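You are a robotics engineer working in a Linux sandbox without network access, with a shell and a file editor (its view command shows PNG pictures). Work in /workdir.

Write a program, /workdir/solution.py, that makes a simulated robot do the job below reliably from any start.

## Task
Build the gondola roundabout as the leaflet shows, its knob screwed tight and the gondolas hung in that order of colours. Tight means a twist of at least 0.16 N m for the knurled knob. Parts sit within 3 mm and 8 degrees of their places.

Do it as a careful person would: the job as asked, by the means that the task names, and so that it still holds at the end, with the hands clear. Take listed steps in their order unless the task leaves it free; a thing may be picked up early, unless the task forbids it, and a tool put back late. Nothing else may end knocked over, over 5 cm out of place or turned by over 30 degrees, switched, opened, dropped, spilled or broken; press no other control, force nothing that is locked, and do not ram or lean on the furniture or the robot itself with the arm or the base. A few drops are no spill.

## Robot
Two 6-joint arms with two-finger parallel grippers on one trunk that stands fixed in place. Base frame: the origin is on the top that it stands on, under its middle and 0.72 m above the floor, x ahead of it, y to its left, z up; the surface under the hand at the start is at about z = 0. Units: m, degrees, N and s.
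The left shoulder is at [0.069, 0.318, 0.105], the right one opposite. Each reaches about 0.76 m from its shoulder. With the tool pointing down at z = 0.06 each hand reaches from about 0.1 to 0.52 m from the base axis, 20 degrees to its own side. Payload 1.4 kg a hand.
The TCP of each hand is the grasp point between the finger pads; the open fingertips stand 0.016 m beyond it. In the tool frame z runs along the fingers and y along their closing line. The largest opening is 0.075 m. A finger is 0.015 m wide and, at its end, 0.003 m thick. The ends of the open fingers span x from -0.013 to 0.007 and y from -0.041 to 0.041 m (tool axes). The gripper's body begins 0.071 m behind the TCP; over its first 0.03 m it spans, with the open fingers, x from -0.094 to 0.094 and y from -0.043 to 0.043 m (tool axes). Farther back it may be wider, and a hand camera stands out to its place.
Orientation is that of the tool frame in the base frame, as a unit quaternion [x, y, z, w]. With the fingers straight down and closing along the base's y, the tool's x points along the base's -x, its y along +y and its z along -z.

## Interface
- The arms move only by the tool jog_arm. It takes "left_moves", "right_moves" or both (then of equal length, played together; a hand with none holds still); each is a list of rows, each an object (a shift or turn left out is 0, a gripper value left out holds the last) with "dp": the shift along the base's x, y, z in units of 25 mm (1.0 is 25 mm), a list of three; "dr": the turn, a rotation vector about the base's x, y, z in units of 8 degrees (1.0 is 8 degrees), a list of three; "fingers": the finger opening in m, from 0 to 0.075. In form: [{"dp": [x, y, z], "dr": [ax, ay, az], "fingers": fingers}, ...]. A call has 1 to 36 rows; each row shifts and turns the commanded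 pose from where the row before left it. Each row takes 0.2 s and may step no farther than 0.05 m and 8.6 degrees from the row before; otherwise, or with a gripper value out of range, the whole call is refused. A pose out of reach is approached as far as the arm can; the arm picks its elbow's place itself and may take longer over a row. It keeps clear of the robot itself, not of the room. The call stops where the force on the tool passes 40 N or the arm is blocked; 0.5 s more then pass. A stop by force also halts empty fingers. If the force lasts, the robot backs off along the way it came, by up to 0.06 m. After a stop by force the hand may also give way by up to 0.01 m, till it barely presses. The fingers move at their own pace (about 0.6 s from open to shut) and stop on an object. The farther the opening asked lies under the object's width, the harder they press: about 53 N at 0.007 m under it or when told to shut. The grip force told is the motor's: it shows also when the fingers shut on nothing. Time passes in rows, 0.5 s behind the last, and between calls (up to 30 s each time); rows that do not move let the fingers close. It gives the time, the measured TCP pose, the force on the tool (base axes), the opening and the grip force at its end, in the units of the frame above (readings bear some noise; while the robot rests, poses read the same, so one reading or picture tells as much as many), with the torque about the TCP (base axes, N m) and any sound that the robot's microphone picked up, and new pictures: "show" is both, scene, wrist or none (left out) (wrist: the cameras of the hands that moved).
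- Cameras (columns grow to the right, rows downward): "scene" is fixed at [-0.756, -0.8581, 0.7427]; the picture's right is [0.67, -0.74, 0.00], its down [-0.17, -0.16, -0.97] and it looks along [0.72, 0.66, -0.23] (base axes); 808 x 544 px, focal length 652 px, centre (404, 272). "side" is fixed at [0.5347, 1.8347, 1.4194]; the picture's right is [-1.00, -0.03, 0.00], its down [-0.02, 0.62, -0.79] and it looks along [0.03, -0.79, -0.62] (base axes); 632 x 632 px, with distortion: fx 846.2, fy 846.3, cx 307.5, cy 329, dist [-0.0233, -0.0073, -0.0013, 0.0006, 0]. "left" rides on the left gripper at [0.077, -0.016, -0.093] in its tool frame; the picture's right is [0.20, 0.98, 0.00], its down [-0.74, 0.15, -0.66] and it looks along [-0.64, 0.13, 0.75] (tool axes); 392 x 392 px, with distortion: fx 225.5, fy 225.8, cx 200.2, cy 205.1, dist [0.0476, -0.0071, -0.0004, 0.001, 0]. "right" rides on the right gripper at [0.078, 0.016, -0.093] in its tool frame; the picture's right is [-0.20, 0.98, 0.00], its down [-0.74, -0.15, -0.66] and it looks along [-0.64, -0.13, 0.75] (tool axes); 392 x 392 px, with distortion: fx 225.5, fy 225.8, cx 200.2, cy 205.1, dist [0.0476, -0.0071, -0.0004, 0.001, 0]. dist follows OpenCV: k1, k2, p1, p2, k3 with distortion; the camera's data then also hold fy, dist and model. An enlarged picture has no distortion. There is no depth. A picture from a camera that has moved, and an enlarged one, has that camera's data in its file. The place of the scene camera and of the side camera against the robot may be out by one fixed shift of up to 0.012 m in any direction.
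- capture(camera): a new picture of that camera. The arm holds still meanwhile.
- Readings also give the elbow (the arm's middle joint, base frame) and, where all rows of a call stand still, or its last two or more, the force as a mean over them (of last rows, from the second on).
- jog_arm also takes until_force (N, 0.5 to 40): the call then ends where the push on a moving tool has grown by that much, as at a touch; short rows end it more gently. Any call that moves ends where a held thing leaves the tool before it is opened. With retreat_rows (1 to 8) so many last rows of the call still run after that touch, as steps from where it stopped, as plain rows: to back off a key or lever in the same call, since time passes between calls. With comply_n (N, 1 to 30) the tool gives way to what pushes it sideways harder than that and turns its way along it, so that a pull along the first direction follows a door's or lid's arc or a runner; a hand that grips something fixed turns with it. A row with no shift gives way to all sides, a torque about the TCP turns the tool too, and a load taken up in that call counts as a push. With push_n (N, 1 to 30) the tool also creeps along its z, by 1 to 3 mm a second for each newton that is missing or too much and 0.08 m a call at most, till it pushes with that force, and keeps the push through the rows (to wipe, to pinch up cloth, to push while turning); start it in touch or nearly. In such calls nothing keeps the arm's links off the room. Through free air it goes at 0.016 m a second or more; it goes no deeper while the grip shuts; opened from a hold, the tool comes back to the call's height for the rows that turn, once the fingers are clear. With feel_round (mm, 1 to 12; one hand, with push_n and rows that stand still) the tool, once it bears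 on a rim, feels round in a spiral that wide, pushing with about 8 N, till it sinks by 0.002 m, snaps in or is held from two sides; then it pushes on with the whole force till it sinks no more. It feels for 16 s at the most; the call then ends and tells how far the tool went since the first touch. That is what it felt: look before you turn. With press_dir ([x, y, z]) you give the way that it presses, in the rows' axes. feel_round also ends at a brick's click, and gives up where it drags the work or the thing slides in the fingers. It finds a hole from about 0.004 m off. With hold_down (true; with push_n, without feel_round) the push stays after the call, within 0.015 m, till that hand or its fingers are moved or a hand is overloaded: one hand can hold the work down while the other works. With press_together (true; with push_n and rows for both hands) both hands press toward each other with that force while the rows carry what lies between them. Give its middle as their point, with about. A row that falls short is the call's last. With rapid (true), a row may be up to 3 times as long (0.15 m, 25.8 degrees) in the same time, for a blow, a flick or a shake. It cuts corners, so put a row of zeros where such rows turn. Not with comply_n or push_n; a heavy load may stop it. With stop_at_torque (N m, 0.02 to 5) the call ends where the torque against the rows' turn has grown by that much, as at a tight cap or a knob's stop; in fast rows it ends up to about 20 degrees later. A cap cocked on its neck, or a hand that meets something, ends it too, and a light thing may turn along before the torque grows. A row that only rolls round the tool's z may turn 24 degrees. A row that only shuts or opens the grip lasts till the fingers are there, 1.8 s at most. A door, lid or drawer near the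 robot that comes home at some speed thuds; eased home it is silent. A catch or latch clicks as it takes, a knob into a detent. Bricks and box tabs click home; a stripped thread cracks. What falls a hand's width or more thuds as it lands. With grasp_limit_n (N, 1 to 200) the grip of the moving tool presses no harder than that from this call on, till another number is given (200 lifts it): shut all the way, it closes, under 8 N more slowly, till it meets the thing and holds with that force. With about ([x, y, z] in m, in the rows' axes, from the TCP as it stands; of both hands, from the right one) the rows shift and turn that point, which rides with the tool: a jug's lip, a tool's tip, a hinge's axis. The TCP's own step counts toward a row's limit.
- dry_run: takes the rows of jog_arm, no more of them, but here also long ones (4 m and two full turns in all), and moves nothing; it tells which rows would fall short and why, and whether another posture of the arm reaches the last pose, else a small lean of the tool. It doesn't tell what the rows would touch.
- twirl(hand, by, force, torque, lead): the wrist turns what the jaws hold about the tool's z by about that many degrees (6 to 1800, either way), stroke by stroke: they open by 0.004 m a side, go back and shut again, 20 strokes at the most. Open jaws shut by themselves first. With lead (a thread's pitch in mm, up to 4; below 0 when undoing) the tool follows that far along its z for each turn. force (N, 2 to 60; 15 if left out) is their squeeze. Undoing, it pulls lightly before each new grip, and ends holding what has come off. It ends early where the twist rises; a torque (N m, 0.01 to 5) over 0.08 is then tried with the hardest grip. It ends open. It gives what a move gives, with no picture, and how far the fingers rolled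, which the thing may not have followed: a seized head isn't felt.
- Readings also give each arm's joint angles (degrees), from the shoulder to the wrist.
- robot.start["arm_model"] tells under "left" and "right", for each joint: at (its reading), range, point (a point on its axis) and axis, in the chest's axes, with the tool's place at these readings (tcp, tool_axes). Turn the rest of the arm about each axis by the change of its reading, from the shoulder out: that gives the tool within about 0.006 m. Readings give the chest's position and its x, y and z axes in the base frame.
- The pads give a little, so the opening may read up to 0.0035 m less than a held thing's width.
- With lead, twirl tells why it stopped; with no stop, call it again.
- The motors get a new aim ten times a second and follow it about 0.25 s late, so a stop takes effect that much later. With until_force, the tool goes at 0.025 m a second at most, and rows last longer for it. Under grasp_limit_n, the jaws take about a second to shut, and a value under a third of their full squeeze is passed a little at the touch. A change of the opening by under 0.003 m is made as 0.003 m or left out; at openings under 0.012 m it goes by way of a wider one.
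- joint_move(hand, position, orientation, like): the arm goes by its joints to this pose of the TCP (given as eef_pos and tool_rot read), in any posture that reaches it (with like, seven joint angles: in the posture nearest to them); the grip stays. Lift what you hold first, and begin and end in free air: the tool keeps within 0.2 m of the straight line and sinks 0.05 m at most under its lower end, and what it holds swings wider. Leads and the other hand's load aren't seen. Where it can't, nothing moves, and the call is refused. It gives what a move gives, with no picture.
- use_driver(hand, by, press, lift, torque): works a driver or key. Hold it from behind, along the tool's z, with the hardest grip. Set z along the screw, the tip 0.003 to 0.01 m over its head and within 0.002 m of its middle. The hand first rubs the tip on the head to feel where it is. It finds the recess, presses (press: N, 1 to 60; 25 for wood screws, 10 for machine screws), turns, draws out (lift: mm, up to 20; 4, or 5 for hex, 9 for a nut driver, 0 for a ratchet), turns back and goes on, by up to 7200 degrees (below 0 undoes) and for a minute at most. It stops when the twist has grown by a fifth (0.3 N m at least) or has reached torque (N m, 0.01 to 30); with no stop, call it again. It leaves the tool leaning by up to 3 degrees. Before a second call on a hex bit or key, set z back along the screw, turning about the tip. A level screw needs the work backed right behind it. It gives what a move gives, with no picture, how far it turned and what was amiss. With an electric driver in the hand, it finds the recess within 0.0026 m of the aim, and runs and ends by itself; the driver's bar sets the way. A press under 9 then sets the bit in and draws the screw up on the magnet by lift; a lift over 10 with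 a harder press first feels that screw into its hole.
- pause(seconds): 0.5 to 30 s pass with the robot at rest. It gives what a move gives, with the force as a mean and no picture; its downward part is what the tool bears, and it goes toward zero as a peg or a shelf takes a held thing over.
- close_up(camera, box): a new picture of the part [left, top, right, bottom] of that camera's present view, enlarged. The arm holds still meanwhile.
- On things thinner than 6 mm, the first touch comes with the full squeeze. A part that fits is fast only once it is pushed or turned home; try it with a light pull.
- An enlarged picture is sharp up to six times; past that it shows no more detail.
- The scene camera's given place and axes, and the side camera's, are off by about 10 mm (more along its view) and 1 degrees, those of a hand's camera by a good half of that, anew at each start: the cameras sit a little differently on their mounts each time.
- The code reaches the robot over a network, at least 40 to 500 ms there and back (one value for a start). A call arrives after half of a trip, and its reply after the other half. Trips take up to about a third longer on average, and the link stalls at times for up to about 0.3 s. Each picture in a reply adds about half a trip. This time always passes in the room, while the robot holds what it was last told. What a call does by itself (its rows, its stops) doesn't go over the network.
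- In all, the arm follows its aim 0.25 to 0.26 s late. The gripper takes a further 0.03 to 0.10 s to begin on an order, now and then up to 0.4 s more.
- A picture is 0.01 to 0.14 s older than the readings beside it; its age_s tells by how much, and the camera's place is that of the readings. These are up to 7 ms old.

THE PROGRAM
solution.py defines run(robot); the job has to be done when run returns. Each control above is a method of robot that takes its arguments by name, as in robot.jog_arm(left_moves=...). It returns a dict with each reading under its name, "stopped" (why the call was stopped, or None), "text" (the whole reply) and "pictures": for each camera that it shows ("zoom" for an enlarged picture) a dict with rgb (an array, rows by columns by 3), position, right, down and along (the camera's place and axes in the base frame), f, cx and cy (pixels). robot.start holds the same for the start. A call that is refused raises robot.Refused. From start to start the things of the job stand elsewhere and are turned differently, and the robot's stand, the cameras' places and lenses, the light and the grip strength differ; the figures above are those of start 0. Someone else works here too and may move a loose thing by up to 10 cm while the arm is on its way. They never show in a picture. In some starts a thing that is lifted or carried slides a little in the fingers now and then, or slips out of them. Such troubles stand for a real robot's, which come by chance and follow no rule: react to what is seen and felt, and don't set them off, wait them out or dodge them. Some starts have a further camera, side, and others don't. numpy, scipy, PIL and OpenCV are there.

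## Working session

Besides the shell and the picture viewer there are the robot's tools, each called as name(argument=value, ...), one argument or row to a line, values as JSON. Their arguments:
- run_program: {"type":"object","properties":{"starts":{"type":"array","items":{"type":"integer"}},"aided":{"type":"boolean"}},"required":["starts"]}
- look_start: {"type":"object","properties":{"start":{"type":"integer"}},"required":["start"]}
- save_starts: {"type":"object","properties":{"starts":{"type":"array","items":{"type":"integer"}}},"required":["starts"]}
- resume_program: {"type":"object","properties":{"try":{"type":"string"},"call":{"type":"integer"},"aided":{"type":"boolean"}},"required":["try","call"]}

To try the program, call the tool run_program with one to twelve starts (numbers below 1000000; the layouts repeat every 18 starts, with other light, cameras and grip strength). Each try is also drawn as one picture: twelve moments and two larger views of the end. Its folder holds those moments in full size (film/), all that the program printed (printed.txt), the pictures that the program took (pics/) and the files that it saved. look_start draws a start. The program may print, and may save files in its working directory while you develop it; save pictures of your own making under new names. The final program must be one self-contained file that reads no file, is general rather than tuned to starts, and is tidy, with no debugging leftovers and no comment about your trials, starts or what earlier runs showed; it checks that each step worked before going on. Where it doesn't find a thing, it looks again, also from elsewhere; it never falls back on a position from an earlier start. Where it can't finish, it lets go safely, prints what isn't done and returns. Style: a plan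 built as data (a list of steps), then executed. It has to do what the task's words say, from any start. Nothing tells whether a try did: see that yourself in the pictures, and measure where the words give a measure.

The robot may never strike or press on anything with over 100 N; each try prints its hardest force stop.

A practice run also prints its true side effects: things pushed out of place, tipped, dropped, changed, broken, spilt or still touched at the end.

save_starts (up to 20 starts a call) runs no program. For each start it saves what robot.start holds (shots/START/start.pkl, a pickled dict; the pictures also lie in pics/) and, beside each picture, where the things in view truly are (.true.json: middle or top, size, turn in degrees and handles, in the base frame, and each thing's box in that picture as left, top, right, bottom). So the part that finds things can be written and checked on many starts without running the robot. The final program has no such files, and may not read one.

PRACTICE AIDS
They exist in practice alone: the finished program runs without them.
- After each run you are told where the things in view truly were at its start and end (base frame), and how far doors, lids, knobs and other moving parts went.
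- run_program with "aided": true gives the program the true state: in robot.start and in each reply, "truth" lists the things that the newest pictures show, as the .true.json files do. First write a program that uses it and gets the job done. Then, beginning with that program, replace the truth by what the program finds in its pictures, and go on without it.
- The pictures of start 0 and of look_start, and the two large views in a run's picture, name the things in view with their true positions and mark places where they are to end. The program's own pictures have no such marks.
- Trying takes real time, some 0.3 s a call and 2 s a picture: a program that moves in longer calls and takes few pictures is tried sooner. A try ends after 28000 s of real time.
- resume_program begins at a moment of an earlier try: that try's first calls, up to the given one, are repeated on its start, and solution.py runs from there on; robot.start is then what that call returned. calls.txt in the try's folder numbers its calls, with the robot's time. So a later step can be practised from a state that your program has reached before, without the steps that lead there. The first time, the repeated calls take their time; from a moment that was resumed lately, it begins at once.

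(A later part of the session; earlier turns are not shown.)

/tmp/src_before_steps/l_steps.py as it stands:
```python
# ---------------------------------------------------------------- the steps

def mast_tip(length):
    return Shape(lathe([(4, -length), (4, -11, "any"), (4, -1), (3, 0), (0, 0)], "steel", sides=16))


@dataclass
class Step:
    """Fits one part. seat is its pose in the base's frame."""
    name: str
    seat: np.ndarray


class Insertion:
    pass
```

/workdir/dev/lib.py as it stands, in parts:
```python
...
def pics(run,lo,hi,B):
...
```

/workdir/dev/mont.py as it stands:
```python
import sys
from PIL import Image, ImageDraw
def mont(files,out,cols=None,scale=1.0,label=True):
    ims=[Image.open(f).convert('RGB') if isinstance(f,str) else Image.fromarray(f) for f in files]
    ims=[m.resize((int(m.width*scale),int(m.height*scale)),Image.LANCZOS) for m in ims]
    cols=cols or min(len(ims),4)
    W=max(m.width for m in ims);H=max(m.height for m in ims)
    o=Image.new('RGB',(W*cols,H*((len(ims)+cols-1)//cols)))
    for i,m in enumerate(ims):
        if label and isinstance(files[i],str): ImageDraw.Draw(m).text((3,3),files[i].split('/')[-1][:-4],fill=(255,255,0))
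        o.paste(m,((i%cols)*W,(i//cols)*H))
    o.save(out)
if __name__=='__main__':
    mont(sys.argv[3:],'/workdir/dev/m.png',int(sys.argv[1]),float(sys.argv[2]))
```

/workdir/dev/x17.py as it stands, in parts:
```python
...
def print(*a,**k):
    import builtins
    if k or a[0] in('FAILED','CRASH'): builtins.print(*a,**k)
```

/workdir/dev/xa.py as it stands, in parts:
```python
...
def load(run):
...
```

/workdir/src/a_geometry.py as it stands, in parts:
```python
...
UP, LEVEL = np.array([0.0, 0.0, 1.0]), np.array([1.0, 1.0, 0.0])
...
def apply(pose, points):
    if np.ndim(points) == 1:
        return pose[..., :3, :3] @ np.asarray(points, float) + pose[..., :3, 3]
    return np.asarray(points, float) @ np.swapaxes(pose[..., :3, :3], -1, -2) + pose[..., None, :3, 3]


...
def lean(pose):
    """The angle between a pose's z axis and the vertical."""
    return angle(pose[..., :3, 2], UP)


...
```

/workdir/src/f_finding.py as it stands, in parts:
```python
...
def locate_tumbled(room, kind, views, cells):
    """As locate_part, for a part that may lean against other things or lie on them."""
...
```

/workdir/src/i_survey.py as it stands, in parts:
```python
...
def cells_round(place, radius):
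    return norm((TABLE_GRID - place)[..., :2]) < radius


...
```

```bash
cd /workdir && cat src/l_steps.py
```

```text
# ---------------------------------------------------------------- the kinds of step (their lengths in mm)

def free_stretch(arm, tools, part):
    """The postures for these tool poses, as far as the arm can follow them and still open its fingers."""
    q = arm.kin.joints(tools)
    able = (arm.kin.slack(q) > 1.5) & (np.abs(q[:, 4]) < 78)
    free = arm.clearance(np.nan_to_num(q), hand_balls(arm.kin, arm.opening + 2 * GAPES[-1]), [part]) > MM
    return q[np.cumprod(able & free, dtype=bool)]


@dataclass
class Step:
    """Fits a part, unless it is fitted already, and makes sure that it sits well."""
    name: str

    attempts, essential = 7, True
    leeway = (5, 5, 3), 6.5    # how far from its seat a part that sits well may seem: along the seat's axes, and in degrees

    def do(self, room, arms):
        part, (carrier, seat) = room.things[self.name], self.place(room)
        lost = part.pose is None    # it may have slipped into its place
        loose = not (lost or part.on) and norm(difference(carrier.pose @ seat, part.pose)[0]) > 6 * MM
        for _ in range(3):
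            last = self.fit(room, arms, part) if loose else arms[0]
            if self.sits_well(room, [last.other, last], part):
                return
            loose = part.kind.play > 0
        raise Trouble(f"the {part.name} does not sit well")

    def gauge(self, room):
        """What the fitted part is measured against."""
        carrier = self.place(room)[0]
        return Landmark(carrier.kind.shape, carrier.pose, carrier)

    def sits_well(self, room, arms, part):
        """Before it says no, it looks twice more from elsewhere."""
        (carrier, seat), middle, (lengths, degrees) = self.place(room), shift(part.kind.shape.middle), self.leeway
        seen = False
        for _ in range(3):
            believed, part.on, part.pose = part.pose, carrier, carrier.pose @ seat
            if inspect(arms, part, self.gauge(room)):
                seen, (by, rotvec) = True, difference(middle, inverse(carrier.pose @ seat) @ part.pose @ middle)
                debug("  off", by / MM, rotvec)  # dev
                if norm(by / lengths) < MM and norm(rotvec[:2 if part.kind.wobbles else 3]) < degrees:
                    return True
            else:
                part.pose = believed
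            for arm in arms:
                arm.shunned.append(arm.q)
        if not seen:
            part.pose = part.on = None
            raise Trouble(f"the {part.name} is not in its place")
        return False

    def fit(self, room, arms, part):
        """Returns the arm that did it."""
        mark, goal = self.target(room)
        arm, goal = fetch(arms, part, goal)
        for tries_left in (3, 2, 1, 0):
            try:
                arm.way_in = [arm.tool]
                self.put_in(arm, Watch(arm, goal, mark))
                return arm
            except Trouble as trouble:
                debug("RETRY", trouble)  # dev
                if not (arm.load and tries_left):
                    raise
                print(f"{self}: {trouble}")
                arm.back_out()
                arm.other.shunned.append(arm.other.q)
                for kin in room.kins:
                    kin.unshift()


@dataclass
class Recheck:
    """Makes sure that a part which later steps may have shaken still sits well, and fits it anew if not."""
    step: Step

    attempts, essential = 3, False

    def do(self, room, arms):
        self.step.do(room, arms)


class Insertion(Step):
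    """A part that goes straight down into its place."""

    def target(self, room):
        mark, seat = self.landmark(room), room.base.pose @ self.place(room)[1]
        depth = mark.pose[2, 3] - seat[2, 3]
        above = UP * (min(depth, 36 * MM) + 18 * MM)
        return mark, Station(raised(seat, max(depth - 36 * MM, 0)), above, above)

    def put_in(self, arm, watch):
        seat = arm.room.base.pose @ self.place(arm.room)[1]
        heights = np.linspace(self.enter(arm, watch), seat[2, 3] - watch.mark.pose[2, 3] - MM, 60)
        way = free_stretch(arm, watch.tool_for(np.outer(heights, UP)), arm.load)
        if len(way):
            arm.line(arm.kin.tool(way[-1]), 0.03, partly=True)
        debug("low", dmm(seat, arm.tool @ arm.load_in_tool), *F(arm))  # dev
        self.secure(arm, seat)
        let_go(arm, seat, watch.tool_for(UP * 18 * MM), arm.room.base)

    def enter(self, arm, watch):
        """Brings the part's foot in a little, and makes sure of it. Returns the foot's height."""
        over = UP * 4.5 * MM
        for _ in range(2):
            watch.line_up(over, np.array([0.8, 0.8, 3.5]) * MM)
            self.prepare(arm)
            foot = apply(inverse(watch.mark.pose) @ arm.tool, arm.load_in_tool[:3, 3])
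            for beyond in (6 * MM, 9 * MM):
                arm.line(raised(arm.tool, -foot[2] - beyond), 0.015)
                foot = watch.measure()
                debug("entered", foot / MM, *F(arm))  # dev
                if foot[2] < -2.2 * MM and norm(foot[:2]) < 4 * MM:
                    return foot[2]
            over = over - 0.6 * np.clip(foot * LEVEL, -2 * MM, 2 * MM)    # the joints' friction will lead it aside again
            arm.line(raised(arm.tool, 9 * MM - foot[2]), 0.025)
        raise Trouble(f"the {self.name} does not go in")

    def prepare(self, arm):
        """What is to be done before the part touches its place."""

    def secure(self, arm, seat):
        """What is left to do before the part is let go."""


@dataclass
class Plug(Insertion):
    socket: str

    leeway = (1.9, 1.9, 3.5), 6.5

    def place(self, room):
        x, y, _ = SOCKETS[self.socket]
        return room.base, shift(np.array([x * SOCKET_OFFSET, y * SOCKET_OFFSET, PLATE_TOP - SOCKET_DEPTH]) * MM)

    def landmark(self, room):
        shape = Shape(lathe([(12.95, 0.2), (5.3, 0.2, "white"), (4.35, -0.8)], SOCKETS[self.socket][2]))
        return Landmark(shape, raised(room.base.pose @ self.place(room)[1], SOCKET_DEPTH * MM), room.base)

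    gauge = landmark

    def fit(self, room, arms, part):
        """A lying peg that is awkward to bring to its socket is first stood in a free one, and taken anew from there."""
        def cost(plug):
            chooser = Chooser(room, arms, part, [other for other in room.parts if not other.on])
            return chooser.first_carry(plug.target(room)[1]).cost + 3 * EXTRA_CARRY * (plug != self)

        if lean(part.pose) > 45:
            others = [replace(self, socket=socket) for socket in SOCKETS if socket != self.socket]
            best = min([self] + [plug for plug in others if room.vacant(apply(plug.landmark(room).pose, UP * 0.02))], key=cost)
            debug("socket", best)  # dev
            if best != self:
                Step.fit(best, room, arms, part)
                inspect(arms, part, best.gauge(room))
        return super().fit(room, arms, part)


@dataclass
class SlideOnMast(Insertion):
    height: float
    yaw: float = 0

    def place(self, room):
        return room.base, upright(UP * self.height * MM, self.yaw)

    def landmark(self, room):
        bare = np.clip(MAST_TOP - self.height, 12, 30)
        shape = Shape(lathe([(4, -bare), (4, -11, "any"), (4, -1), (3, 0), (0, 0)], "steel", sides=16))
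        return Landmark(shape, raised(room.base.pose, MAST_TOP * MM), room.base)


def spin_of(arm, tool_in_part):
    return bearing((arm.tool @ inverse(tool_in_part))[:3, 0])


def screw(arm, knob, centre, tool_in_knob, degrees, **options):
    """Turns the tool clockwise round the knob, by as many of these degrees as it can. Tells whether nothing stopped it."""
    spins = spin_of(arm, tool_in_knob) - degrees * eased(int(abs(degrees) / 6) + 2)
    way = free_stretch(arm, upright(centre, spins) @ tool_in_knob, knob)
    return len(way) == 0 or arm.glide(way, **options)


@dataclass
class StartOnThread(SlideOnMast):

    def prepare(self, arm):
        """In a light grip the thread can draw the knob straight without shaking the base."""
        arm.set_fingers(0.0, grasp_limit_n=LIGHT_GRIP)

    def secure(self, arm, seat):
        screw(arm, arm.load, seat[:3, 3] - UP * 3 * MM, inverse(arm.load_in_tool), 50, stop_at_torque=0.25)


@dataclass
class Tighten(Step):
    height: float
    twist: float

    def place(self, room):
        return room.base, shift(UP * self.height * MM)

    def do(self, room, arms):
        knob = room.things[self.name]
        height = self.height * MM if knob.pose is None else knob.pose[2, 3] - room.base.pose[2, 3]
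        knob.on, knob.pose = room.base, raised(room.base.pose, height)
        chooser = Chooser(room, arms, knob)
        costs = chooser.final_costs(Station(knob.pose, UP * 0.025, UP * 0.025)) + 0.3 * np.abs(TILTS - 42)[:, None]
        number, *grasp = np.unravel_index(costs.argmin(), costs.shape)
        arm, tool_in_knob = arms[number], raised(chooser.tools[tuple(grasp)], 1.5 * MM)
        arm.set_fingers(2 * (knob.kind.radius * MM + GAPES[0]))
        arm.go(arm.kin.joints(raised(knob.pose @ tool_in_knob, 0.025)))
        arm.way_in = [arm.tool]
        self.wind(arm, knob, tool_in_knob)
        arm.back_out()
        if not self.sits_well(room, [arm.other, arm], knob):
            raise Trouble(f"the {knob.name} is not down on the wheel")

    def wind(self, arm, knob, tool_in_knob):
        """Screws the knob down stroke by stroke. The grip is such that the pads slip before the thread suffers."""
        gape, grip, idle = arm.opening, 32, [0.06]
        middle, centre = spin_of(arm, tool_in_knob), sight(arm, knob)[:3, 3]
        arm.line(upright(centre, middle) @ tool_in_knob, 0.04)
        for _ in range(45):
            screw(arm, knob, centre, tool_in_knob, wrap(spin_of(arm, tool_in_knob) - middle) - 52)
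            arm.regain_aim()
            centre = sight(arm, knob)[:3, 3]
            knob.pose = raised(knob.pose, centre[2] - knob.pose[2, 3])
            arm.settle(upright(centre, spin_of(arm, tool_in_knob)) @ tool_in_knob, gauge=np.eye(3) / (2 * MM))
            arm.set_fingers(0.0, grasp_limit_n=grip)
            try:
                turn_by = partial(screw, arm, knob, centre, tool_in_knob)
                if not self.runs_freely(arm, turn_by, idle):
                    if self.holds(arm, turn_by, idle):
                        return
                    grip = min(grip + 4, 44)
            finally:
                arm.set_fingers(gape)
        raise Trouble(f"the {knob.name} does not get tight")

    @staticmethod
    def runs_freely(arm, turn_by, idle):
        """One stroke, in pieces so that the pads never slip far. idle gathers the torques read while nothing resists."""
        turn_by(5)    # takes up the joints' friction, which would read as twist
        for degrees in (20, 25, 25, 25):
            free = turn_by(degrees, stop_at_torque=0.22)
            debug("stroke", free, (arm.room.things["knob"].pose[2, 3] - arm.room.base.pose[2, 3]) / MM, *F(arm))  # dev
            if not free or arm.torque[2] > np.median(idle) + 0.12:
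                return False
            idle.append(arm.torque[2])
        return True

    def holds(self, arm, turn_by, idle):
        """Tells whether the knob stands well over the twist that is asked."""
        for _ in range(5):
            turn_by(3.5, rest=3)
            debug("wring", *F(arm), np.median(idle), arm.reply[arm.side + "_gripper_force"])  # dev
            if arm.torque[2] - np.median(idle) > 1.6 * self.twist:
                return True
        return False


@dataclass
class Hang(Step):
    fork: int   # counted clockwise

    leeway = (4.5, 6, 3), 5
    SEAT = np.array([76.3, 0, -52]) * MM
    ROD, HEAD, LIFT, OUT = UP * 49 * MM, UP * 60 * MM, UP * 8 * MM, np.array([MM, 0, 0])

    def place(self, room):
        return room.things["wheel"], turn(2, -60 * self.fork) @ shift(self.SEAT)

    def target(self, room):
        wheel = room.things["wheel"]
        fork = wheel.pose @ turn(2, -60 * self.fork)
        return (Landmark(wheel.kind.shape, fork, wheel, (0.075, 0, -0.005), 0.068),
                Station(fork @ shift(self.SEAT), fork[:3, :3] @ (36 * self.OUT + self.LIFT), UP * 0.025, give=6 * MM))

    def put_in(self, arm, watch):
        over_seat = self.SEAT + self.LIFT + 0.4 * self.OUT
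        watch.line_up(over_seat + 22 * self.OUT, np.array([2.2, 0.8, 2]) * MM, self.ROD)
        arm.way_in.append(arm.tool)
        miss = self.enter(arm, watch, over_seat)
        arm.line(moved(arm.tool, watch.mark.pose[:3, :3] @ (miss * (-1, -0.5, -1))), 0.015)
        watch.line_up(over_seat - UP * MM, np.array([1.1, 1.5, 2.5]) * MM, self.HEAD, guided=True)
        arm.way_in.append(arm.tool)
        arm.line(moved(arm.tool, UP * MM - self.LIFT), 0.015)
        watch.line_up(self.SEAT, np.array([2.4, 1.5, 2.4]) * MM, self.HEAD, guided=True)
        let_go(arm, watch.mark.pose @ shift(self.SEAT), raised(arm.tool, 0.025), watch.mark.owner)

    def enter(self, arm, watch, over_seat):
        """Moves the rod in between the prongs, and makes sure of it. Returns how far it still is from over its seat."""
        miss = 22 * self.OUT
        for _ in range(2):
            arm.line(moved(arm.tool, watch.mark.pose[:3, 0] * (11 * MM - miss[0])), 0.015)
            miss = watch.measure(self.ROD) - self.ROD - over_seat
            debug("entered", miss / MM, *F(arm))  # dev
            if miss[0] < 15 * MM and abs(miss[1]) < 3 * MM:
                return miss
        raise Trouble(f"the {self.name} does not go into its fork")


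# ---------------------------------------------------------------- the job

PEGS = [
    Plug("blue flag", socket="near right"),
    Plug("red flag", socket="near left"),
    Plug("fir 1", socket="far left"),
    Plug("fir 2", socket="far right"),
]
STACK = [
    SlideOnMast("house", height=21),
    SlideOnMast("roof", height=51),
    SlideOnMast("long sleeve", height=73),
    SlideOnMast("short sleeve", height=109),
    SlideOnMast("ring", height=133),
    SlideOnMast("wheel", height=142, yaw=-90),
    StartOnThread("knob", height=174.5),
    Tighten("knob", height=167.5, twist=0.16),
]
GONDOLAS = [
    Hang("blue gondola", fork=0),
    Hang("yellow gondola", fork=1),
    Hang("red gondola", fork=2),
    Hang("purple gondola", fork=3),
    Hang("orange gondola", fork=4),
    Hang("green gondola", fork=5),
]
PLAN = [*PEGS, *STACK, *map(Recheck, PEGS), *GONDOLAS, *map(Recheck, PEGS + GONDOLAS[:-1])]


class Builder:

    def __init__(self, robot):
        self.room = Room(dict.fromkeys(step.name for step in PLAN if step.essential))
        self.arms = [Arm(robot, self.room, side) for side in ("left", "right")]
        self.arms[0].other, self.arms[1].other = self.arms[::-1]
        self.surveyor = Surveyor(self.room, self.arms)

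    def clear_hands(self):
        """Withdraws both hands, sets down what they hold, and sends them home."""
        for arm in self.arms:
            with suppress(Trouble):
                arm.back_out()
            arm.way_in = []
            arm.kin.unshift()
        for arm in self.arms:
            if arm.load:
                put_away(arm)
        for arm in self.arms:
            arm.go(arm.home)
            arm.set_fingers(0.0)

    def carry_out(self, step):
        """Tells whether the step could be done. After a failure it clears the hands and takes stock."""
        for arm in self.arms:
            arm.shunned = []
            arm.kin.unshift()
        for attempt in range(step.attempts):
            try:
                debug("=====", step, attempt)  # dev
                keep("step", self)  # dev
                if attempt:
                    self.clear_hands()
                    self.surveyor.take_stock()
                step.do(self.room, self.arms)
                return True
            except Trouble as trouble:
                debug("TROUBLE", trouble)  # dev
                print(f"{step}: {trouble}")
                for arm in self.arms:
                    arm.shunned.append(arm.q)
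        return False

    def build(self, plan):
        """Yields the steps of the plan as they are done."""
        self.surveyor.survey()
        for step in plan:
            if self.carry_out(step):
                yield step
            elif step.essential:
                raise Trouble(f"{step} failed {step.attempts} times")


def run(robot):
    robot = _begin(robot)  # dev
    builder, to_do = Builder(robot), list(PLAN)
    try:
        for step in builder.build(PLAN):
            to_do.remove(step)
    except (Trouble, robot.Refused) as trouble:
        print(f"Giving up: {trouble}")
    for _ in range(2):
        with suppress(Trouble, robot.Refused):
            builder.clear_hands()
            break
    left = [step for step in to_do if step.essential] or to_do
    print("\n".join(f"Not done: {step}" for step in left) or "The roundabout is built.")
    keep("end", builder)  # dev
```

```bash
cd /workdir; cat src/f_finding.py
```

```text
# ---------------------------------------------------------------- calibration

VIEW_SPREAD = np.array([0.7 * MM] * 3 + [0.15] * 3)
RESTING = np.array([0.02, 0.02, 0.2 * MM, 0.1, 0.1, 10.0])


def camera_slopes(view):
    """How the camera shifts and turns with each calibration value."""
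    kin, values, columns = view.kin, view.kin.calibration, []
    for step in np.diag(ARM_SPREAD) * 1e-3:
        kin.set_calibration(values + step)
        columns.append(np.concatenate(difference(view.pose, kin.camera(view.q))) / step.sum())
    kin.set_calibration(values)
    return np.transpose(columns)


def calibrate(kins, sightings, rounds):
    """Adjusts the arms' calibration and the things' poses to the (thing, Edges) pairs together."""
    things = list(dict.fromkeys(thing for thing, _ in sightings))
    views = list(dict.fromkeys(edges.view for _, edges in sightings))
    spreads = {**dict.fromkeys(kins, ARM_SPREAD), **dict.fromkeys(views, VIEW_SPREAD),
               **dict.fromkeys(things, RESTING)}
    spread = np.concatenate(list(spreads.values()))
    columns = dict(zip(spreads, np.split(np.arange(len(spread)), np.cumsum([len(s) for s in spreads.values()]))))
    priors = {thing: thing.pose for thing in things}
    for _ in range(rounds):
        now = np.zeros(len(spread))
        for kin in kins:
            now[columns[kin]] = kin.calibration
        for thing in things:
            now[columns[thing]] = np.concatenate(difference(priors[thing], thing.pose))
        matrix, pull = np.diag(spread ** -2.0), now / spread ** 2
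        for view in views:
            view.place()
        by_arm = {view: camera_slopes(view) for view in views}
        for thing, edges in sightings:
            view = edges.view
            own, misses = edges.equations(thing.pose, thing.pose[:3, 3])
            camera = -edges.equations(thing.pose, view.pose[:3, 3])[0]
            slopes = np.c_[own, camera, camera @ by_arm[view]]
            used = np.r_[columns[thing], columns[view], columns[view.kin]]
            matrix[np.ix_(used, used)] += slopes.T @ slopes
            pull[used] += slopes.T @ misses
        step = -np.linalg.solve(matrix, pull)
        for kin in kins:
            kin.set_calibration(kin.calibration + step[columns[kin]])
        for thing in things:
            thing.pose = moved(thing.pose, *step[columns[thing]].reshape(2, 3))
        for view in views:
            view.pose = moved(view.kin.camera(view.q), *step[columns[view]].reshape(2, 3))


# ---------------------------------------------------------------- finding things on the table

CELL = 5 * MM
TABLE_GRID = np.stack(np.meshgrid(np.arange(-0.2, 0.75, CELL), np.arange(-0.7, 0.95, CELL), 0.0,
                                  indexing="ij"), -1)[:, :, 0]


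def colour_at(views, colour, points):
    """How far the pictures agree that these points have a colour."""
    total, count = np.zeros(points.shape[:-1]), np.full(points.shape[:-1], 0.3)
    for view in views:
        distance = norm(points - view.pose[:3, 3])
        near = (distance < 0.65) & (view.depth(points) > 0.6 * distance)
        if near.any():
            pixels = view.project(points[near])
            shown = view.shows(pixels)
            total[near] += shown * sample(colour_map(view, colour).astype(np.float32) / 100 + NEUTRAL, pixels)
            count[near] += shown
    return total / count


def blobs(heat, radius, count):
    """The places of the strongest spots of about this radius in a map over TABLE_GRID; NaN is unknown."""
    known = np.isfinite(heat).astype(float)
    inner, outer = (cv2.GaussianBlur(np.nan_to_num(heat), (0, 0), size) / (cv2.GaussianBlur(known, (0, 0), size) + 0.1)
                    for size in (0.6 * radius / CELL, 1.5 * radius / CELL))
    spots = (inner - 0.9 * outer) * known
    peaks = (spots == ndimage.maximum_filter(spots, int(2 * radius / CELL) | 1)) & (spots > max(0.02, 0.3 * spots.max()))
    return TABLE_GRID[peaks][np.argsort(-spots[peaks])[:count]]


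def level_shifts(radius, step):
    steps = np.arange(-radius, radius + step / 2, step)
    shifts = np.array(list(itertools.product(steps, steps, [0.0])))
    return shifts[norm(shifts) <= radius]


def best_slide(views, shape, poses, shifts, others=(), blur=0):
    """Of these poses, each moved by each of the shifts, the one that matches best: its score and itself."""
    scores = np.mean([[slide(view, shape, pose, shifts, others, blur) for pose in poses] for view in views], 0)
    which, where = np.unravel_index(scores.argmax(), scores.shape)
    return scores.max(), shift(shifts[where]) @ poses[which]


def slide_across(view, shape, poses, reach, others=()):
    """For each pose, the best match with a picture when it is shifted across the line of sight, and that shift."""
    shifts = level_shifts(reach, reach / 16) @ view.pose[:3, :3].T
    blur = int(np.clip(0.8 * MM * view.scale(apply(poses[0], shape.middle)), 1, 4))
    scores = np.array([slide(view, shape, pose, shifts, others, blur) for pose in poses]) * (1 - 0.15 * norm(shifts) / reach)
    return scores.max(1), shifts[scores.argmax(1)]


def best_views(views, centre, radius, count):
    """The pictures that show most of this ball, and show it largest."""
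    rim = centre + np.r_[np.eye(3), -np.eye(3), np.zeros((1, 3))] * radius
    worth = [((view.shows(view.project(rim)) & (view.depth(rim) > 0.03)).mean() - 0.5) * view.focal[0]
             / norm(centre - view.pose[:3, 3]) for view in views]
    return [views[k] for k in np.argsort(worth)[::-1][:count] if worth[k] > 0]


def fit_alone(view, shape, poses, others=()):
    """Fits a large shape in one picture whose camera may be some degrees off."""
    eye, pose = view.pose[:3, 3], poses[0]
    for degrees in (10, 3):
        ray = apply(pose, shape.middle) - eye
        reach = math.radians(degrees) * norm(ray)
        slid = best_slide([view], shape, poses, level_shifts(reach, reach / 24) @ view.pose[:3, :3].T, others, blur=3)[1]
        by = slid[:3, 3] - pose[:3, 3]
        swivel = pose_of(eye, np.degrees(np.cross(unit(ray), unit(ray + by)))) @ shift(-eye)
        found = fit([view], shape, swivel @ shift(-by) @ slid, (0.02, 0.02, 0.02, 2, 2, 4), others, tolerance=6 * MM, rounds=7)
        pose = found.pose
        poses = pose @ turn(2, [-3, 0, 3])
        if found.edges > 0.7:
            break
    return found


def locate_base(views):
    shape, level = KINDS["base"].shape, TRAY_TOP * MM

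    def ring_colours(view, pose):
        rim = heading(np.arange(0, 360, 45)) * 8.5
        return sum(sample(colour_map(view, colour).astype(np.float32), view.project(
            apply(pose, (rim + (x * SOCKET_OFFSET, y * SOCKET_OFFSET, PLATE_TOP)) * MM))).mean()
            for x, y, colour in SOCKETS.values())

    best = []
    for place in blobs(colour_at(views, "white", TABLE_GRID + UP * (level + PLATE_TOP * MM)), 0.1, 4) + UP * level:
        fits = [fit_alone(view, shape, upright(place, np.arange(-45, 45, 6)))
                for view in best_views(views, place, 0.07, 3)]
        best = max(best, fits, key=lambda group: sum(f.score for f in group))
    if not best or max(f.score for f in best) < 0.5:
        raise Trouble("the base was not found")
    clearest = max(best, key=lambda f: f.score * f.shown)
    pose = max(clearest.pose @ turn(2, np.arange(0, 360, 90)), key=lambda p: ring_colours(clearest.found[0].view, p))
    return upright([*np.median([f.pose[:2, 3] for f in best if f.score > 0.5], 0), level], bearing(pose[:3, 0]))


def sight_base(views, base):
    """The base's edges in each of the pictures that show it well."""
    fits = [fit_alone(view, base.kind.shape, base.pose @ turn(2, np.arange(-8, 9, 4)))
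            for view in best_views(views, base.pose[:3, 3], 0.05, len(views))]
    return [(base, f.found[0]) for f in fits if f.score > 0.5 and f.shown > 0.35]


def locate_fingers(kin, views):
    """Finds where the camera sits on the tool, from the open fingers that all its pictures show."""
    faces = []
    for rings in (finger_rings(side, WIDE)[:3] for side in (-1, 1)):
        faces += [Face(rings[0], "dark")] + [Face(np.array([low[k - 1], low[k], high[k], high[k - 1]]), "dark")
                                             for high, low in zip(rings, rings[1:]) for k in range(4)]
    shape, view = Shape(faces, 360), copy.copy(views[0])
    shape.painted[:] = False
    view.rgb, view.pose = np.mean([v.rgb for v in views], 0).astype(np.uint8), kin.told_mount
    view.clear = np.ones_like(view.clear)
    shifts = level_shifts(20 * MM, 0.5 * MM) @ view.pose[:3, :3].T
    poses = [shift(view.pose[:3, 2] * depth * MM) for depth in range(-20, 21, 2)]
    pose = best_slide([view], shape, poses, shifts, blur=1)[1]
    for _ in range(2):
        found = fit([view], shape, pose, (0.01, 0.01, 0.01, 0.4, 0.4, 0.4), prior=np.eye(4), tolerance=0.8 * MM)
        pose = found.pose
    debug("fingers", kin.side, found.score, difference(np.eye(4), pose))  # dev
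    if found.edges < 0.4:
        raise Trouble(f"the {kin.side} camera does not show its fingers")
    kin.camera_in_tool = inverse(pose) @ kin.told_mount
    kin.unshift()


def locate_tray(views, base):
    """Finds the tray on which the base stands."""
    shape, others = KINDS["tray"].shape, [(base.kind.shape, base.pose)]
    pose = upright(base.pose[:3, 3])
    return fit(views, shape, pose, (0.02, 0.02, 0.1 * MM, 0.01, 0.01, 1), others, tolerance=6 * MM, count=900).pose


def locate_leaflet(views, tray, others):
    """Finds the leaflet, which stands somewhere along the tray's far side."""
    shape = KINDS["leaflet"].shape
    poses = tray.pose @ shift(np.array([(TRAY_X[1] + 46, y, -TRAY_TOP) for y in range(-330, 330, 20)]) * MM)
    pose = best_slide(views, shape, poses, level_shifts(12 * MM, 2 * MM), others, blur=1)[1]
    found = fit(views, shape, pose, (4 * MM, 0.01, 0.5 * MM, 0.05, 0.05, 1), others, tolerance=3 * MM, count=400)
    debug("leaflet", found.edges, found.colour, dmm(tray.pose, found.pose), dmm(pose, found.pose))  # dev
    if found.edges < 0.3:
        raise Trouble("the leaflet was not found")
    return found.pose


STANDING = (0.02, 0.02, 1.5 * MM, 1, 1, 20)
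LYING = (0.02, 0.02, 3 * MM, 8, 8, 20)
TUMBLED = (0.02, 0.02, 0.02, 15, 15, 20)


def resting_poses(kind, place, levels, manner):
    """The poses in which a part may rest with its colour over this place."""
    if manner == "standing":
        poses = turn(2, np.arange(0, kind.shape.period or 1, min(30, 600 / kind.radius)))
    elif manner == "lying" and kind.lying:
        poses = raised(turn(2, np.arange(0, 360, 18)) @ turn(1, kind.lying[0]), kind.lying[1] * MM)
    elif manner == "leaning" and len(levels) > 1 and not kind.shape.period:
        poses, levels = turn(2, np.arange(0, 360, 45)) @ turn(1, min(450 / kind.radius, 25)), [0.7 * max(levels)]
    else:
        return []
    poses = np.concatenate([raised(poses, level) for level in levels])
    return shift((place - apply(poses, kind.spot)) * LEVEL) @ poses


def guesses(room, kind, views, cells):
    """Yields fits of a kind of part at likely places among these cells, the cheaply found ones first."""
    others, floor = room.shapes(), TABLE_GRID[cells] + np.outer(room.level(TABLE_GRID[cells]), UP)

    def heat_at(height):
        heat = np.full(cells.shape, np.nan)
        heat[cells] = colour_at(views, kind.colour, floor + UP * height)
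        return heat

    def fits(places, manner, reach, view_count):
        slid = []
        for place in places:
            levels = np.unique(room.level(place + heading(np.arange(0, 360, 45)) * min(kind.radius, 30) * MM))
            poses = resting_poses(kind, place, levels, manner)
            near = best_views(views, place + kind.spot, 0.7 * kind.shape.reach, 5)
            if len(poses) and len(near) > 1:
                slid.append((*best_slide(near[:view_count], kind.shape, poses, level_shifts(reach, 1.2 * MM), others, 1), near))
        for _, pose, near in sorted(slid, key=lambda entry: -entry[0])[:3]:
            yield fit(near, kind.shape, pose, STANDING if manner == "standing" else LYING, others, tolerance=2 * MM, count=150)

    radius, heat = min(kind.radius, 60) * MM, heat_at(kind.spot[2])
    yield from fits(blobs(heat, radius, 5), "standing", 0.016 + radius / 4, 4)
    yield from fits(blobs(heat_at(min(radius, 0.02)), radius, 3), "lying", 0.016, 3)
    yield from fits(blobs(heat, radius, 5), "leaning", 0.016, 3)
    step = max(7, round(kind.radius * MM / CELL))
    tiles = TABLE_GRID[::step, ::step][ndimage.maximum_filter(np.nan_to_num(heat), step)[::step, ::step] > 0.4]
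    swept = list(fits(tiles, "standing", 0.75 * step * CELL, 2))
    yield from swept
    yield from fits([found.pose[:3, 3] * LEVEL for found in swept], "leaning", 0.016, 3)


def locate_part(room, kind, views, cells):
    """The best fit of a kind of part on the free ones among these cells of TABLE_GRID, or None."""
    best = None
    spots = TABLE_GRID + np.multiply.outer(room.level(TABLE_GRID).clip(TRAY_TOP * MM), UP) + kind.spot
    for found in guesses(room, kind, views, cells & room.vacant(spots)):
        if found.score > (best.score if best else 0.5 * LIKELY) and room.has_space(kind, found.pose):
            best = found
            if best.score > kind.sure:
                break
    return best


def fit_tumbled(room, kind, views, place):
    """The best fit of a part that may have any attitude, with its colour about at this place; or None."""
    shape, others, near = kind.shape, room.shapes(), best_views(views, place, 0.7 * kind.shape.reach, 5)
    if len(near) < 2:
        return None
    tilts = np.degrees(np.arccos(np.linspace(1, 0.5 if shape.reach > 0.06 else -1, 130)))
    spins = np.arange(0, shape.period or 1, min(45, 700 / kind.radius))
    attitudes = (turn(2, 137.5 * np.arange(len(tilts))) @ turn(1, tilts) @ turn(2, spins[:, None])).reshape(-1, 4, 4)
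    shifts = np.concatenate([level_shifts(0.018, 2 * MM) + UP * up for up in np.arange(-16, 17, 2) * MM])
    slid = [best_slide(near[:3], shape, [pose], shifts, others, 2) for pose in shift(place) @ attitudes @ shift(-kind.spot)]
    fits = [fit(near, shape, pose, TUMBLED, others, tolerance=3 * MM, count=150, rounds=7)
            for _, pose in sorted(slid, key=lambda entry: -entry[0])[:12]]
    return max((found for found in fits if room.has_space(kind, found.pose)), key=lambda found: found.score, default=None)


def locate_tumbled(room, kind, views, cells):
    """As locate_part, for a part that may lean against other things or lie on them."""
    best, blanked = None, [copy.copy(view) for view in views]
    alike = [solid for thing in room.standing() if thing.kind.colour == kind.colour for solid in thing.solids]
    alike += [drum(11, PLATE_TOP, PLATE_TOP, (x * SOCKET_OFFSET, y * SOCKET_OFFSET)).at(room.base.pose)
              for x, y, colour in SOCKETS.values() if colour == kind.colour]
    for view in blanked:
        view.clear = view.clear.copy()
        view.hide([solid.corners for solid in alike], 2)
    for height in (0.02, 0.045, 0.07, 0.095, 0.17):
        spots = TABLE_GRID + UP * height
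        heat = np.where(cells & room.vacant(spots), colour_at(blanked, kind.colour, spots), np.nan)
        for place in blobs(heat, min(kind.radius, 60) * MM, 2):
            found = fit_tumbled(room, kind, views, place + UP * height)
            if found and found.score > (best.score if best else 0.5 * LIKELY):
                best = found
        if best and best.score > kind.sure:
            break
    return best
```

```bash
cd /workdir && cat src/i_survey.py; sed -n 40,80p dev/lib.py; cat dev/t68.py
```

```text
# ---------------------------------------------------------------- the survey

def grid(xs, ys, z):
    return np.array(list(itertools.product(xs, ys, [z])))


def cells_round(place, radius):
    return norm((TABLE_GRID - place)[..., :2]) < radius


class Surveyor:
    """Looks over the table with both hands' cameras, calibrates the arms and finds the things."""

    def __init__(self, room, arms):
        self.room, self.arms, self.views = room, arms, []
        self.kins = [arm.kin for arm in arms]

    def cover(self, arm, points, need, count, near, variety=0.0):
        """Takes up to count pictures that best show the points that need it, from as near as near (m)."""
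        def worth(rays):
            return np.minimum(near / norm(rays), 1) ** 2 * (0.15 - 0.55 * unit(rays)[:, 2])

        promise = np.array([worth(rays) * seen for rays, seen in arm.sights(points, 0.012)], np.float16)
        novelty = np.full(len(arm.lookouts), 90.0)
        for _ in range(count):
            gains = sum(wanted * row.astype(np.float32) for wanted, row in zip(need, promise))
            if not arm.go_to_lookout(-gains / gains.max() * (novelty > 20) - variety * novelty / 90):
                break
            view = arm.look()
            self.views.append(view)
            eye = view.pose[:3, 3]
            shown = view.shows(view.project(points), 8) & (view.depth(points) > 0.05)
            shown &= gaps_to([self.room.fixtures], sight_lines(eye, points)).min(1) > 0
            need *= 1 - worth(points - eye) * shown
            novelty = np.minimum(novelty, norm(arm.lookouts - arm.q))

    def adjust(self, tolerances):
        """Adjusts the arms' calibration and the things' poses to all the pictures."""
        for tolerance in tolerances:
            sightings = []
            for thing in self.room.standing([self.room.leaflet]):
                shape, others = thing.kind.shape, self.room.shapes([thing])
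                views = self.views if shape.reach > 0.1 else best_views(self.views, thing.middle, shape.reach, 6)
                found = [find_edges(view, shape, thing.pose, tolerance, others, 500 if shape.reach > 0.1 else 120) for view in views]
                sightings += [(thing, edges.weigh(thing.pose)) for edges in found if len(edges.points) > 30]
            calibrate(self.kins, sightings, 2)

    def views_of(self, arm):
        return [view for view in self.views if view.kin is arm.kin]

    def raise_hands(self):
        for arm in self.arms:
            arm.swing(np.array([arm.q[0], 0, 62, 80, 0, arm.q[5]]))
            arm.regain_aim()
            arm.play([arm.aim] * 3, WIDE, show="wrist")
            arm.kin.take_mount(arm.reply)

    def find_bearings(self):
        """From high up, finds the fingers, the base, the tray and the leaflet, and by that the furniture."""
        room, points = self.room, grid(np.arange(0.15, 0.5, 0.06), np.arange(-0.45, 0.5, 0.06), 0.03)
        for arm in self.arms:
            self.cover(arm, points, np.ones(len(points)), 5, 0.5, variety=0.2)
            take_out_cast(arm.kin, [view.rgb[view.clear == 0] for view in self.views_of(arm)], GRIPPER_TINT)
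            locate_fingers(arm.kin, self.views_of(arm))
            arm.set_fingers(0.0)
            arm.go(arm.home)
        for view in self.views:
            view.place()
            view.hide([apply(view.tool, block) for block in gripper_blocks(view.opening)], 3)
        room.base.pose = locate_base(self.views)
        calibrate(self.kins, sight_base(self.views, room.base), 4)
        room.tray.pose = locate_tray(self.views, room.base)
        room.leaflet.pose = locate_leaflet(self.views, room.tray, room.shapes())
        room.unseen = UNSEEN_PARTS

    def calibrate_arms(self):
        """Looks at the base from unlike postures, and adjusts the arms' models to the pictures."""
        base = self.room.base
        points = apply(base.pose, np.r_[grid((-90, 0, 90), (-90, 0, 90), PLATE_TOP), [(0, 0, MAST_TOP)] * 2] * MM)
        for arm in self.arms:
            arm.place_lookouts()
            self.cover(arm, points, np.ones(len(points)), 4, 0.3, variety=0.5)
            arm.go(arm.home)
        calibrate(self.kins, sight_base(self.views, base), 4)
        for view in self.views:
            view.place()
        self.room.tray.pose = locate_tray(self.views, base)
        self.adjust([3 * MM, MM])

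    def balance_colours(self):
        """Takes out each camera's cast by how it shows the tray's felt."""
        tray = self.room.tray
        felt, others = apply(tray.pose, grid(np.arange(*TRAY_X, 15), np.arange(*TRAY_Y, 15), 0) * MM), self.room.shapes([tray])
        for arm in self.arms:
            samples = [sample(view.rgb, view.project(felt))[unhidden(view, felt, others)] for view in self.views_of(arm)]
            take_out_cast(arm.kin, samples, FELT_TINT)

    def look_over_table(self):
        """Returns new pictures of the whole table."""
        first = len(self.views)
        points = apply(self.room.tray.pose, grid(np.arange(-0.35, 0.31, 0.05), np.arange(-0.66, 0.5, 0.05), 0.02))
        points = points[(gaps_to([self.room.fixtures], np.insert(points, 3, 0.0, 1)) > 0.01) & (points[:, 0] > -0.1)]
        need = np.where(self.room.level(points) > 0, 1.0, 0.5)
        for arm in self.arms:
            own = norm(points - arm.kin.foot) < norm(points - arm.other.kin.foot) + 0.05
            arm.place_lookouts()
            self.cover(arm, points[own], need[own] * arm.random.uniform(0.5, 1, own.sum()), 4 + int(8 * own.mean()), 0.25)
            arm.go(arm.home)
        return self.views[first:]

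    def look_round(self, place, radius):
        """Returns new pictures of what is round a place."""
        first, arm = len(self.views), min(self.arms, key=lambda a: norm(place - a.kin.foot))
        points = place + level_shifts(radius, radius / 3)
        self.cover(arm, points, np.ones(len(points)), 3, 0.12 + radius, variety=0.3)
        return self.views[first:]

    def examine(self, kind, place, tumbled):
        """The fit of a part in closer pictures of a place, or None. A resting pose is believed sooner than any other."""
        views = self.look_round(place, max(0.04, 0.7 * kind.shape.reach))
        found = locate_part(self.room, kind, views, cells_round(place, 0.06))
        found = found if found and found.score > kind.likely else None
        other = tumbled and fit_tumbled(self.room, kind, self.views, place)
        debug("examine", place, *[f and (round(float(f.score), 2), lean(f.pose).round(), apply(f.pose, kind.spot)) for f in (found, other)])  # dev
        return other if other and other.score > 1.15 * (found.score if found else kind.likely) else found

    def find(self, part, views, locate, tumbled):
        """Looks for a part in these pictures. In doubt it takes a closer look, the sooner if the part may have tumbled."""
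        kind, cells = part.kind, cells_round(UP, np.inf)
        for _ in range(2):
            found = locate(self.room, kind, views, cells)
            if found and found.score < (0.6 if tumbled else min(kind.sure, 1.3 * kind.likely)):
                place = apply(found.pose, kind.spot)
                debug("doubt", part.name, found.score, place)  # dev
                cells, found = cells & ~cells_round(place, 0.03), self.examine(kind, place, tumbled)
                if not found:
                    continue
            part.pose = found and found.pose
            debug("found", part.name, found and (round(float(found.score), 2), found.pose[:3, 3], lean(found.pose).round()))  # dev
            break

    def missing(self):
        """The parts whose place is not known, the most telling ones first."""
        return [part for kind in KINDS.values() for part in self.room.parts if part.kind is kind and part.pose is None]

    def find_parts(self, views, tumbled=False):
        for part in self.missing():
            self.find(part, views, locate_part, tumbled)
        if self.missing():
            views = self.look_over_table()
        for part in self.missing():
            self.find(part, views, locate_part, tumbled)
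        for part in self.missing():
            self.find(part, self.views, locate_tumbled, True)

    def survey(self):
        room = self.room
        self.raise_hands()
        for tries_left in (2, 1, 0):
            try:
                self.find_bearings()
                overviews = list(self.views)
                self.calibrate_arms()
                self.balance_colours()
                views = overviews + self.look_over_table()
                self.adjust([3 * MM, MM, 0.3 * MM])
                room.leaflet.pose = locate_leaflet(overviews, room.tray, room.shapes([room.leaflet]))
                self.find_parts(views)
                self.adjust([MM, 0.3 * MM])
                self.views, room.unseen = [], []
                return
            except Trouble as trouble:
                if not tries_left:
                    raise
                print(f"Survey: {trouble}")
                self.start_afresh()

    def start_afresh(self):
        """Forgets what has been found, so that it is looked for from elsewhere."""
        for arm in self.arms:
            arm.shunned += [arm.q] + [view.q for view in self.views_of(arm)]
            arm.go(arm.home)
            arm.set_fingers(WIDE)
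        for kin in self.kins:
            kin.set_calibration(np.zeros_like(ARM_SPREAD))
        for thing in self.room.standing():
            thing.pose = None
        self.views, self.room.unseen = [], UNSEEN_FURNITURE

    def take_stock(self):
        """Looks over the table anew, and finds again whatever is no longer where it was."""
        room = self.room
        self.views, room.unseen = [], UNSEEN_PARTS
        views = self.look_over_table()
        for thing in [room.base] + [part for part in room.parts if part.pose is not None and not part.on]:
            shape = thing.kind.shape
            found = fit(best_views(views, thing.middle, 0.5 * shape.reach, 5), shape, thing.pose,
                        RESTING if thing is room.base else STANDING, room.shapes([thing]), tolerance=3 * MM, count=150)
            debug("stock", thing.name, found.score, dmm(thing.pose, found.pose))  # dev
            if thing is room.base:
                room.move(thing, found.pose if found.score > LIKELY else locate_base(views))
            else:
                thing.pose = found.pose if found.score > thing.kind.sure else None
        self.find_parts(views, tumbled=True)
        self.views, room.unseen = [], []


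    for x in np.arange(np.ceil(xr[0]*10+.01)/10,xr[1],.1):
        u=int(round((xr[1]-x)/res));im[u,::4]=255;cv2.putText(im,'%.1f'%x,(0,u),0,.4,(255,255,0))
    for y in np.arange(np.ceil(yr[0]*10+.01)/10,yr[1],.1):
        u=int(round((yr[1]-y)/res));im[::4,u]=255;cv2.putText(im,'%.1f'%y,(u,10),0,.4,(255,255,0))
    return im
def truth(s):
    T={}
    for f in glob.glob(f'/workdir/shots/{s%18}/pics/*.true.json'):
        for t in json.load(open(f))['things']: T[(t['name'],tuple(np.round(t['centre'],2)))]=t
    return list(T.values())
TN={'roundabout base':'base','toy fir':'fir','red slalom flag':'red flag','blue slalom flag':'blue flag','station house':'house','station roof':'roof','long mast sleeve':'long sleeve','short mast sleeve':'short sleeve','bearing ring':'ring','lift wheel':'wheel'}
def true_things(s):
    out=[]
    for t in truth(s):
        n=TN.get(t['name'],t['name'])
        if n in KINDS and t['tilt']<2: out.append(Thing(n,KINDS[n],upright([*t['centre'][:2],t['foot_top_z'][0]],t['yaw']+(0 if n=='wheel' else 90))))
    return out
def cal_errors(V,s):
    E={'left':[],'right':[]};TT=true_things(s)
    for t in TT:
        if t.name in('base','wheel'):continue
        for v in best_views(V,t.middle,.03,6):
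            sc,P=best_slide([v],t.kind.shape,[t.pose],level_shifts(.02,.001)@v.pose[:3,:3].T,[(o.kind.shape,o.pose) for o in TT if o is not t])
            if sc>.45:E[v.kin.side].append(norm(P[:3,3]-t.pose[:3,3])*1000)
    return {h:np.percentile(e,[50,90,100]).round(1).tolist() for h,e in E.items() if e}
def survey(s):
    return load(sorted(glob.glob(f'/workdir/runs/01[567]_start{s}/survey.pkl'))[-1])
def crop(v,items,centre,radius,size=200,n=260):
    c=v.project(centre);h=radius*v.scale(centre);S=size/(2*h)
    M=np.array([[S,0,size/2-.5-S*c[0]],[0,S,size/2-.5-S*c[1]]]);im=cv2.warpAffine(v.rgb,M,(size,size),flags=cv2.INTER_CUBIC)
    for sh,pose in items:
        m=edge_marks(v,sh,pose,n)
        for p in m[1][v.shows(m[1])&(v.depth(apply(pose,m[0]))>.02)]:
            u,w=(M@[*p,1]).round().astype(int)
            if 0<=u<size and 0<=w<size: im[w,u]=(0,255,255)
    return im
def calls(run):
    out=[]
    with open(f'/workdir/runs/{run}/calls.pkl','rb') as f:
        try:
            while 1: out.append(pickle.load(f))
# t68.py run step-call lo hi x y z radius : crops round a place
from lib import *
run=sys.argv[1];n,lo,hi=map(int,sys.argv[2:5]);p=np.array(list(map(float,sys.argv[5:8])));r=float(sys.argv[8])
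B=load(f'/workdir/runs/{run}/k{n:04d}_step.pkl');V=pics(run,lo,hi,B)
cv2.imwrite('m.png',np.hstack([crop(v,[],p,r,300) for v in best_views(V,p,.03,5)])[...,::-1])
```

```bash
cd /workdir && sed -n 80,100p dev/lib.py; cd dev && cat > t70.py <<'E'
from lib import *
run='041_start101'
B=load(f'/workdir/runs/{run}/k0163_step.pkl')
for a in B.arms:
    if not hasattr(a.kin,'gains'): a.kin.gains=np.ones(3)
V=pics(run,163,331,B);room=B.room
print(len(V),[p.name for p in room.parts if p.pose is None])
for p in room.parts:
    if p.pose is None:
        t=time.time();f=locate_tumbled(room,p.kind,V[:40],cells_round(UP,np.inf))
        print(p.name,time.time()-t,f and (f.score,apply(f.pose,p.kind.spot),lean(f.pose)))
E
timeout 500 python t70.py
```

```text
            while 1: out.append(pickle.load(f))
        except EOFError: return out
def pics(run,lo,hi,B):
    out=[];R=[];last=None
    for n,fn,k,r,aims in calls(run):
        if 'left_joint angles' in r: last=r
        if fn=='capture': R.append((n,k['camera'],last))
    fs=sorted(glob.glob(f'/workdir/runs/{run}/pics/*_[lr]*t.json'),key=lambda f:int(f.split('/')[-1].split('_')[0]))[4:];assert len(fs)==len(R),(len(fs),len(R))
    for f,(n,side,r) in zip(fs,R):
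        if lo<=n<=hi:
            p=json.load(open(f));p['rgb']=cv2.imread(f[:-4]+'png')[...,::-1]
            for a in B.arms:a.read(r)
            arm=B.arms[side=='right'];arm.robot=type('R',(),dict(capture=lambda s,camera:dict(pictures={camera:p})))();v=arm.look();v.n=n;arm.robot=None;out.append(v)
    return out
41 ['blue flag']
blue flag 12.741189002990723 (np.float64(0.4548882475121516), array([0.269, 0.201, 0.042]), np.float64(179.52861426948746))
```

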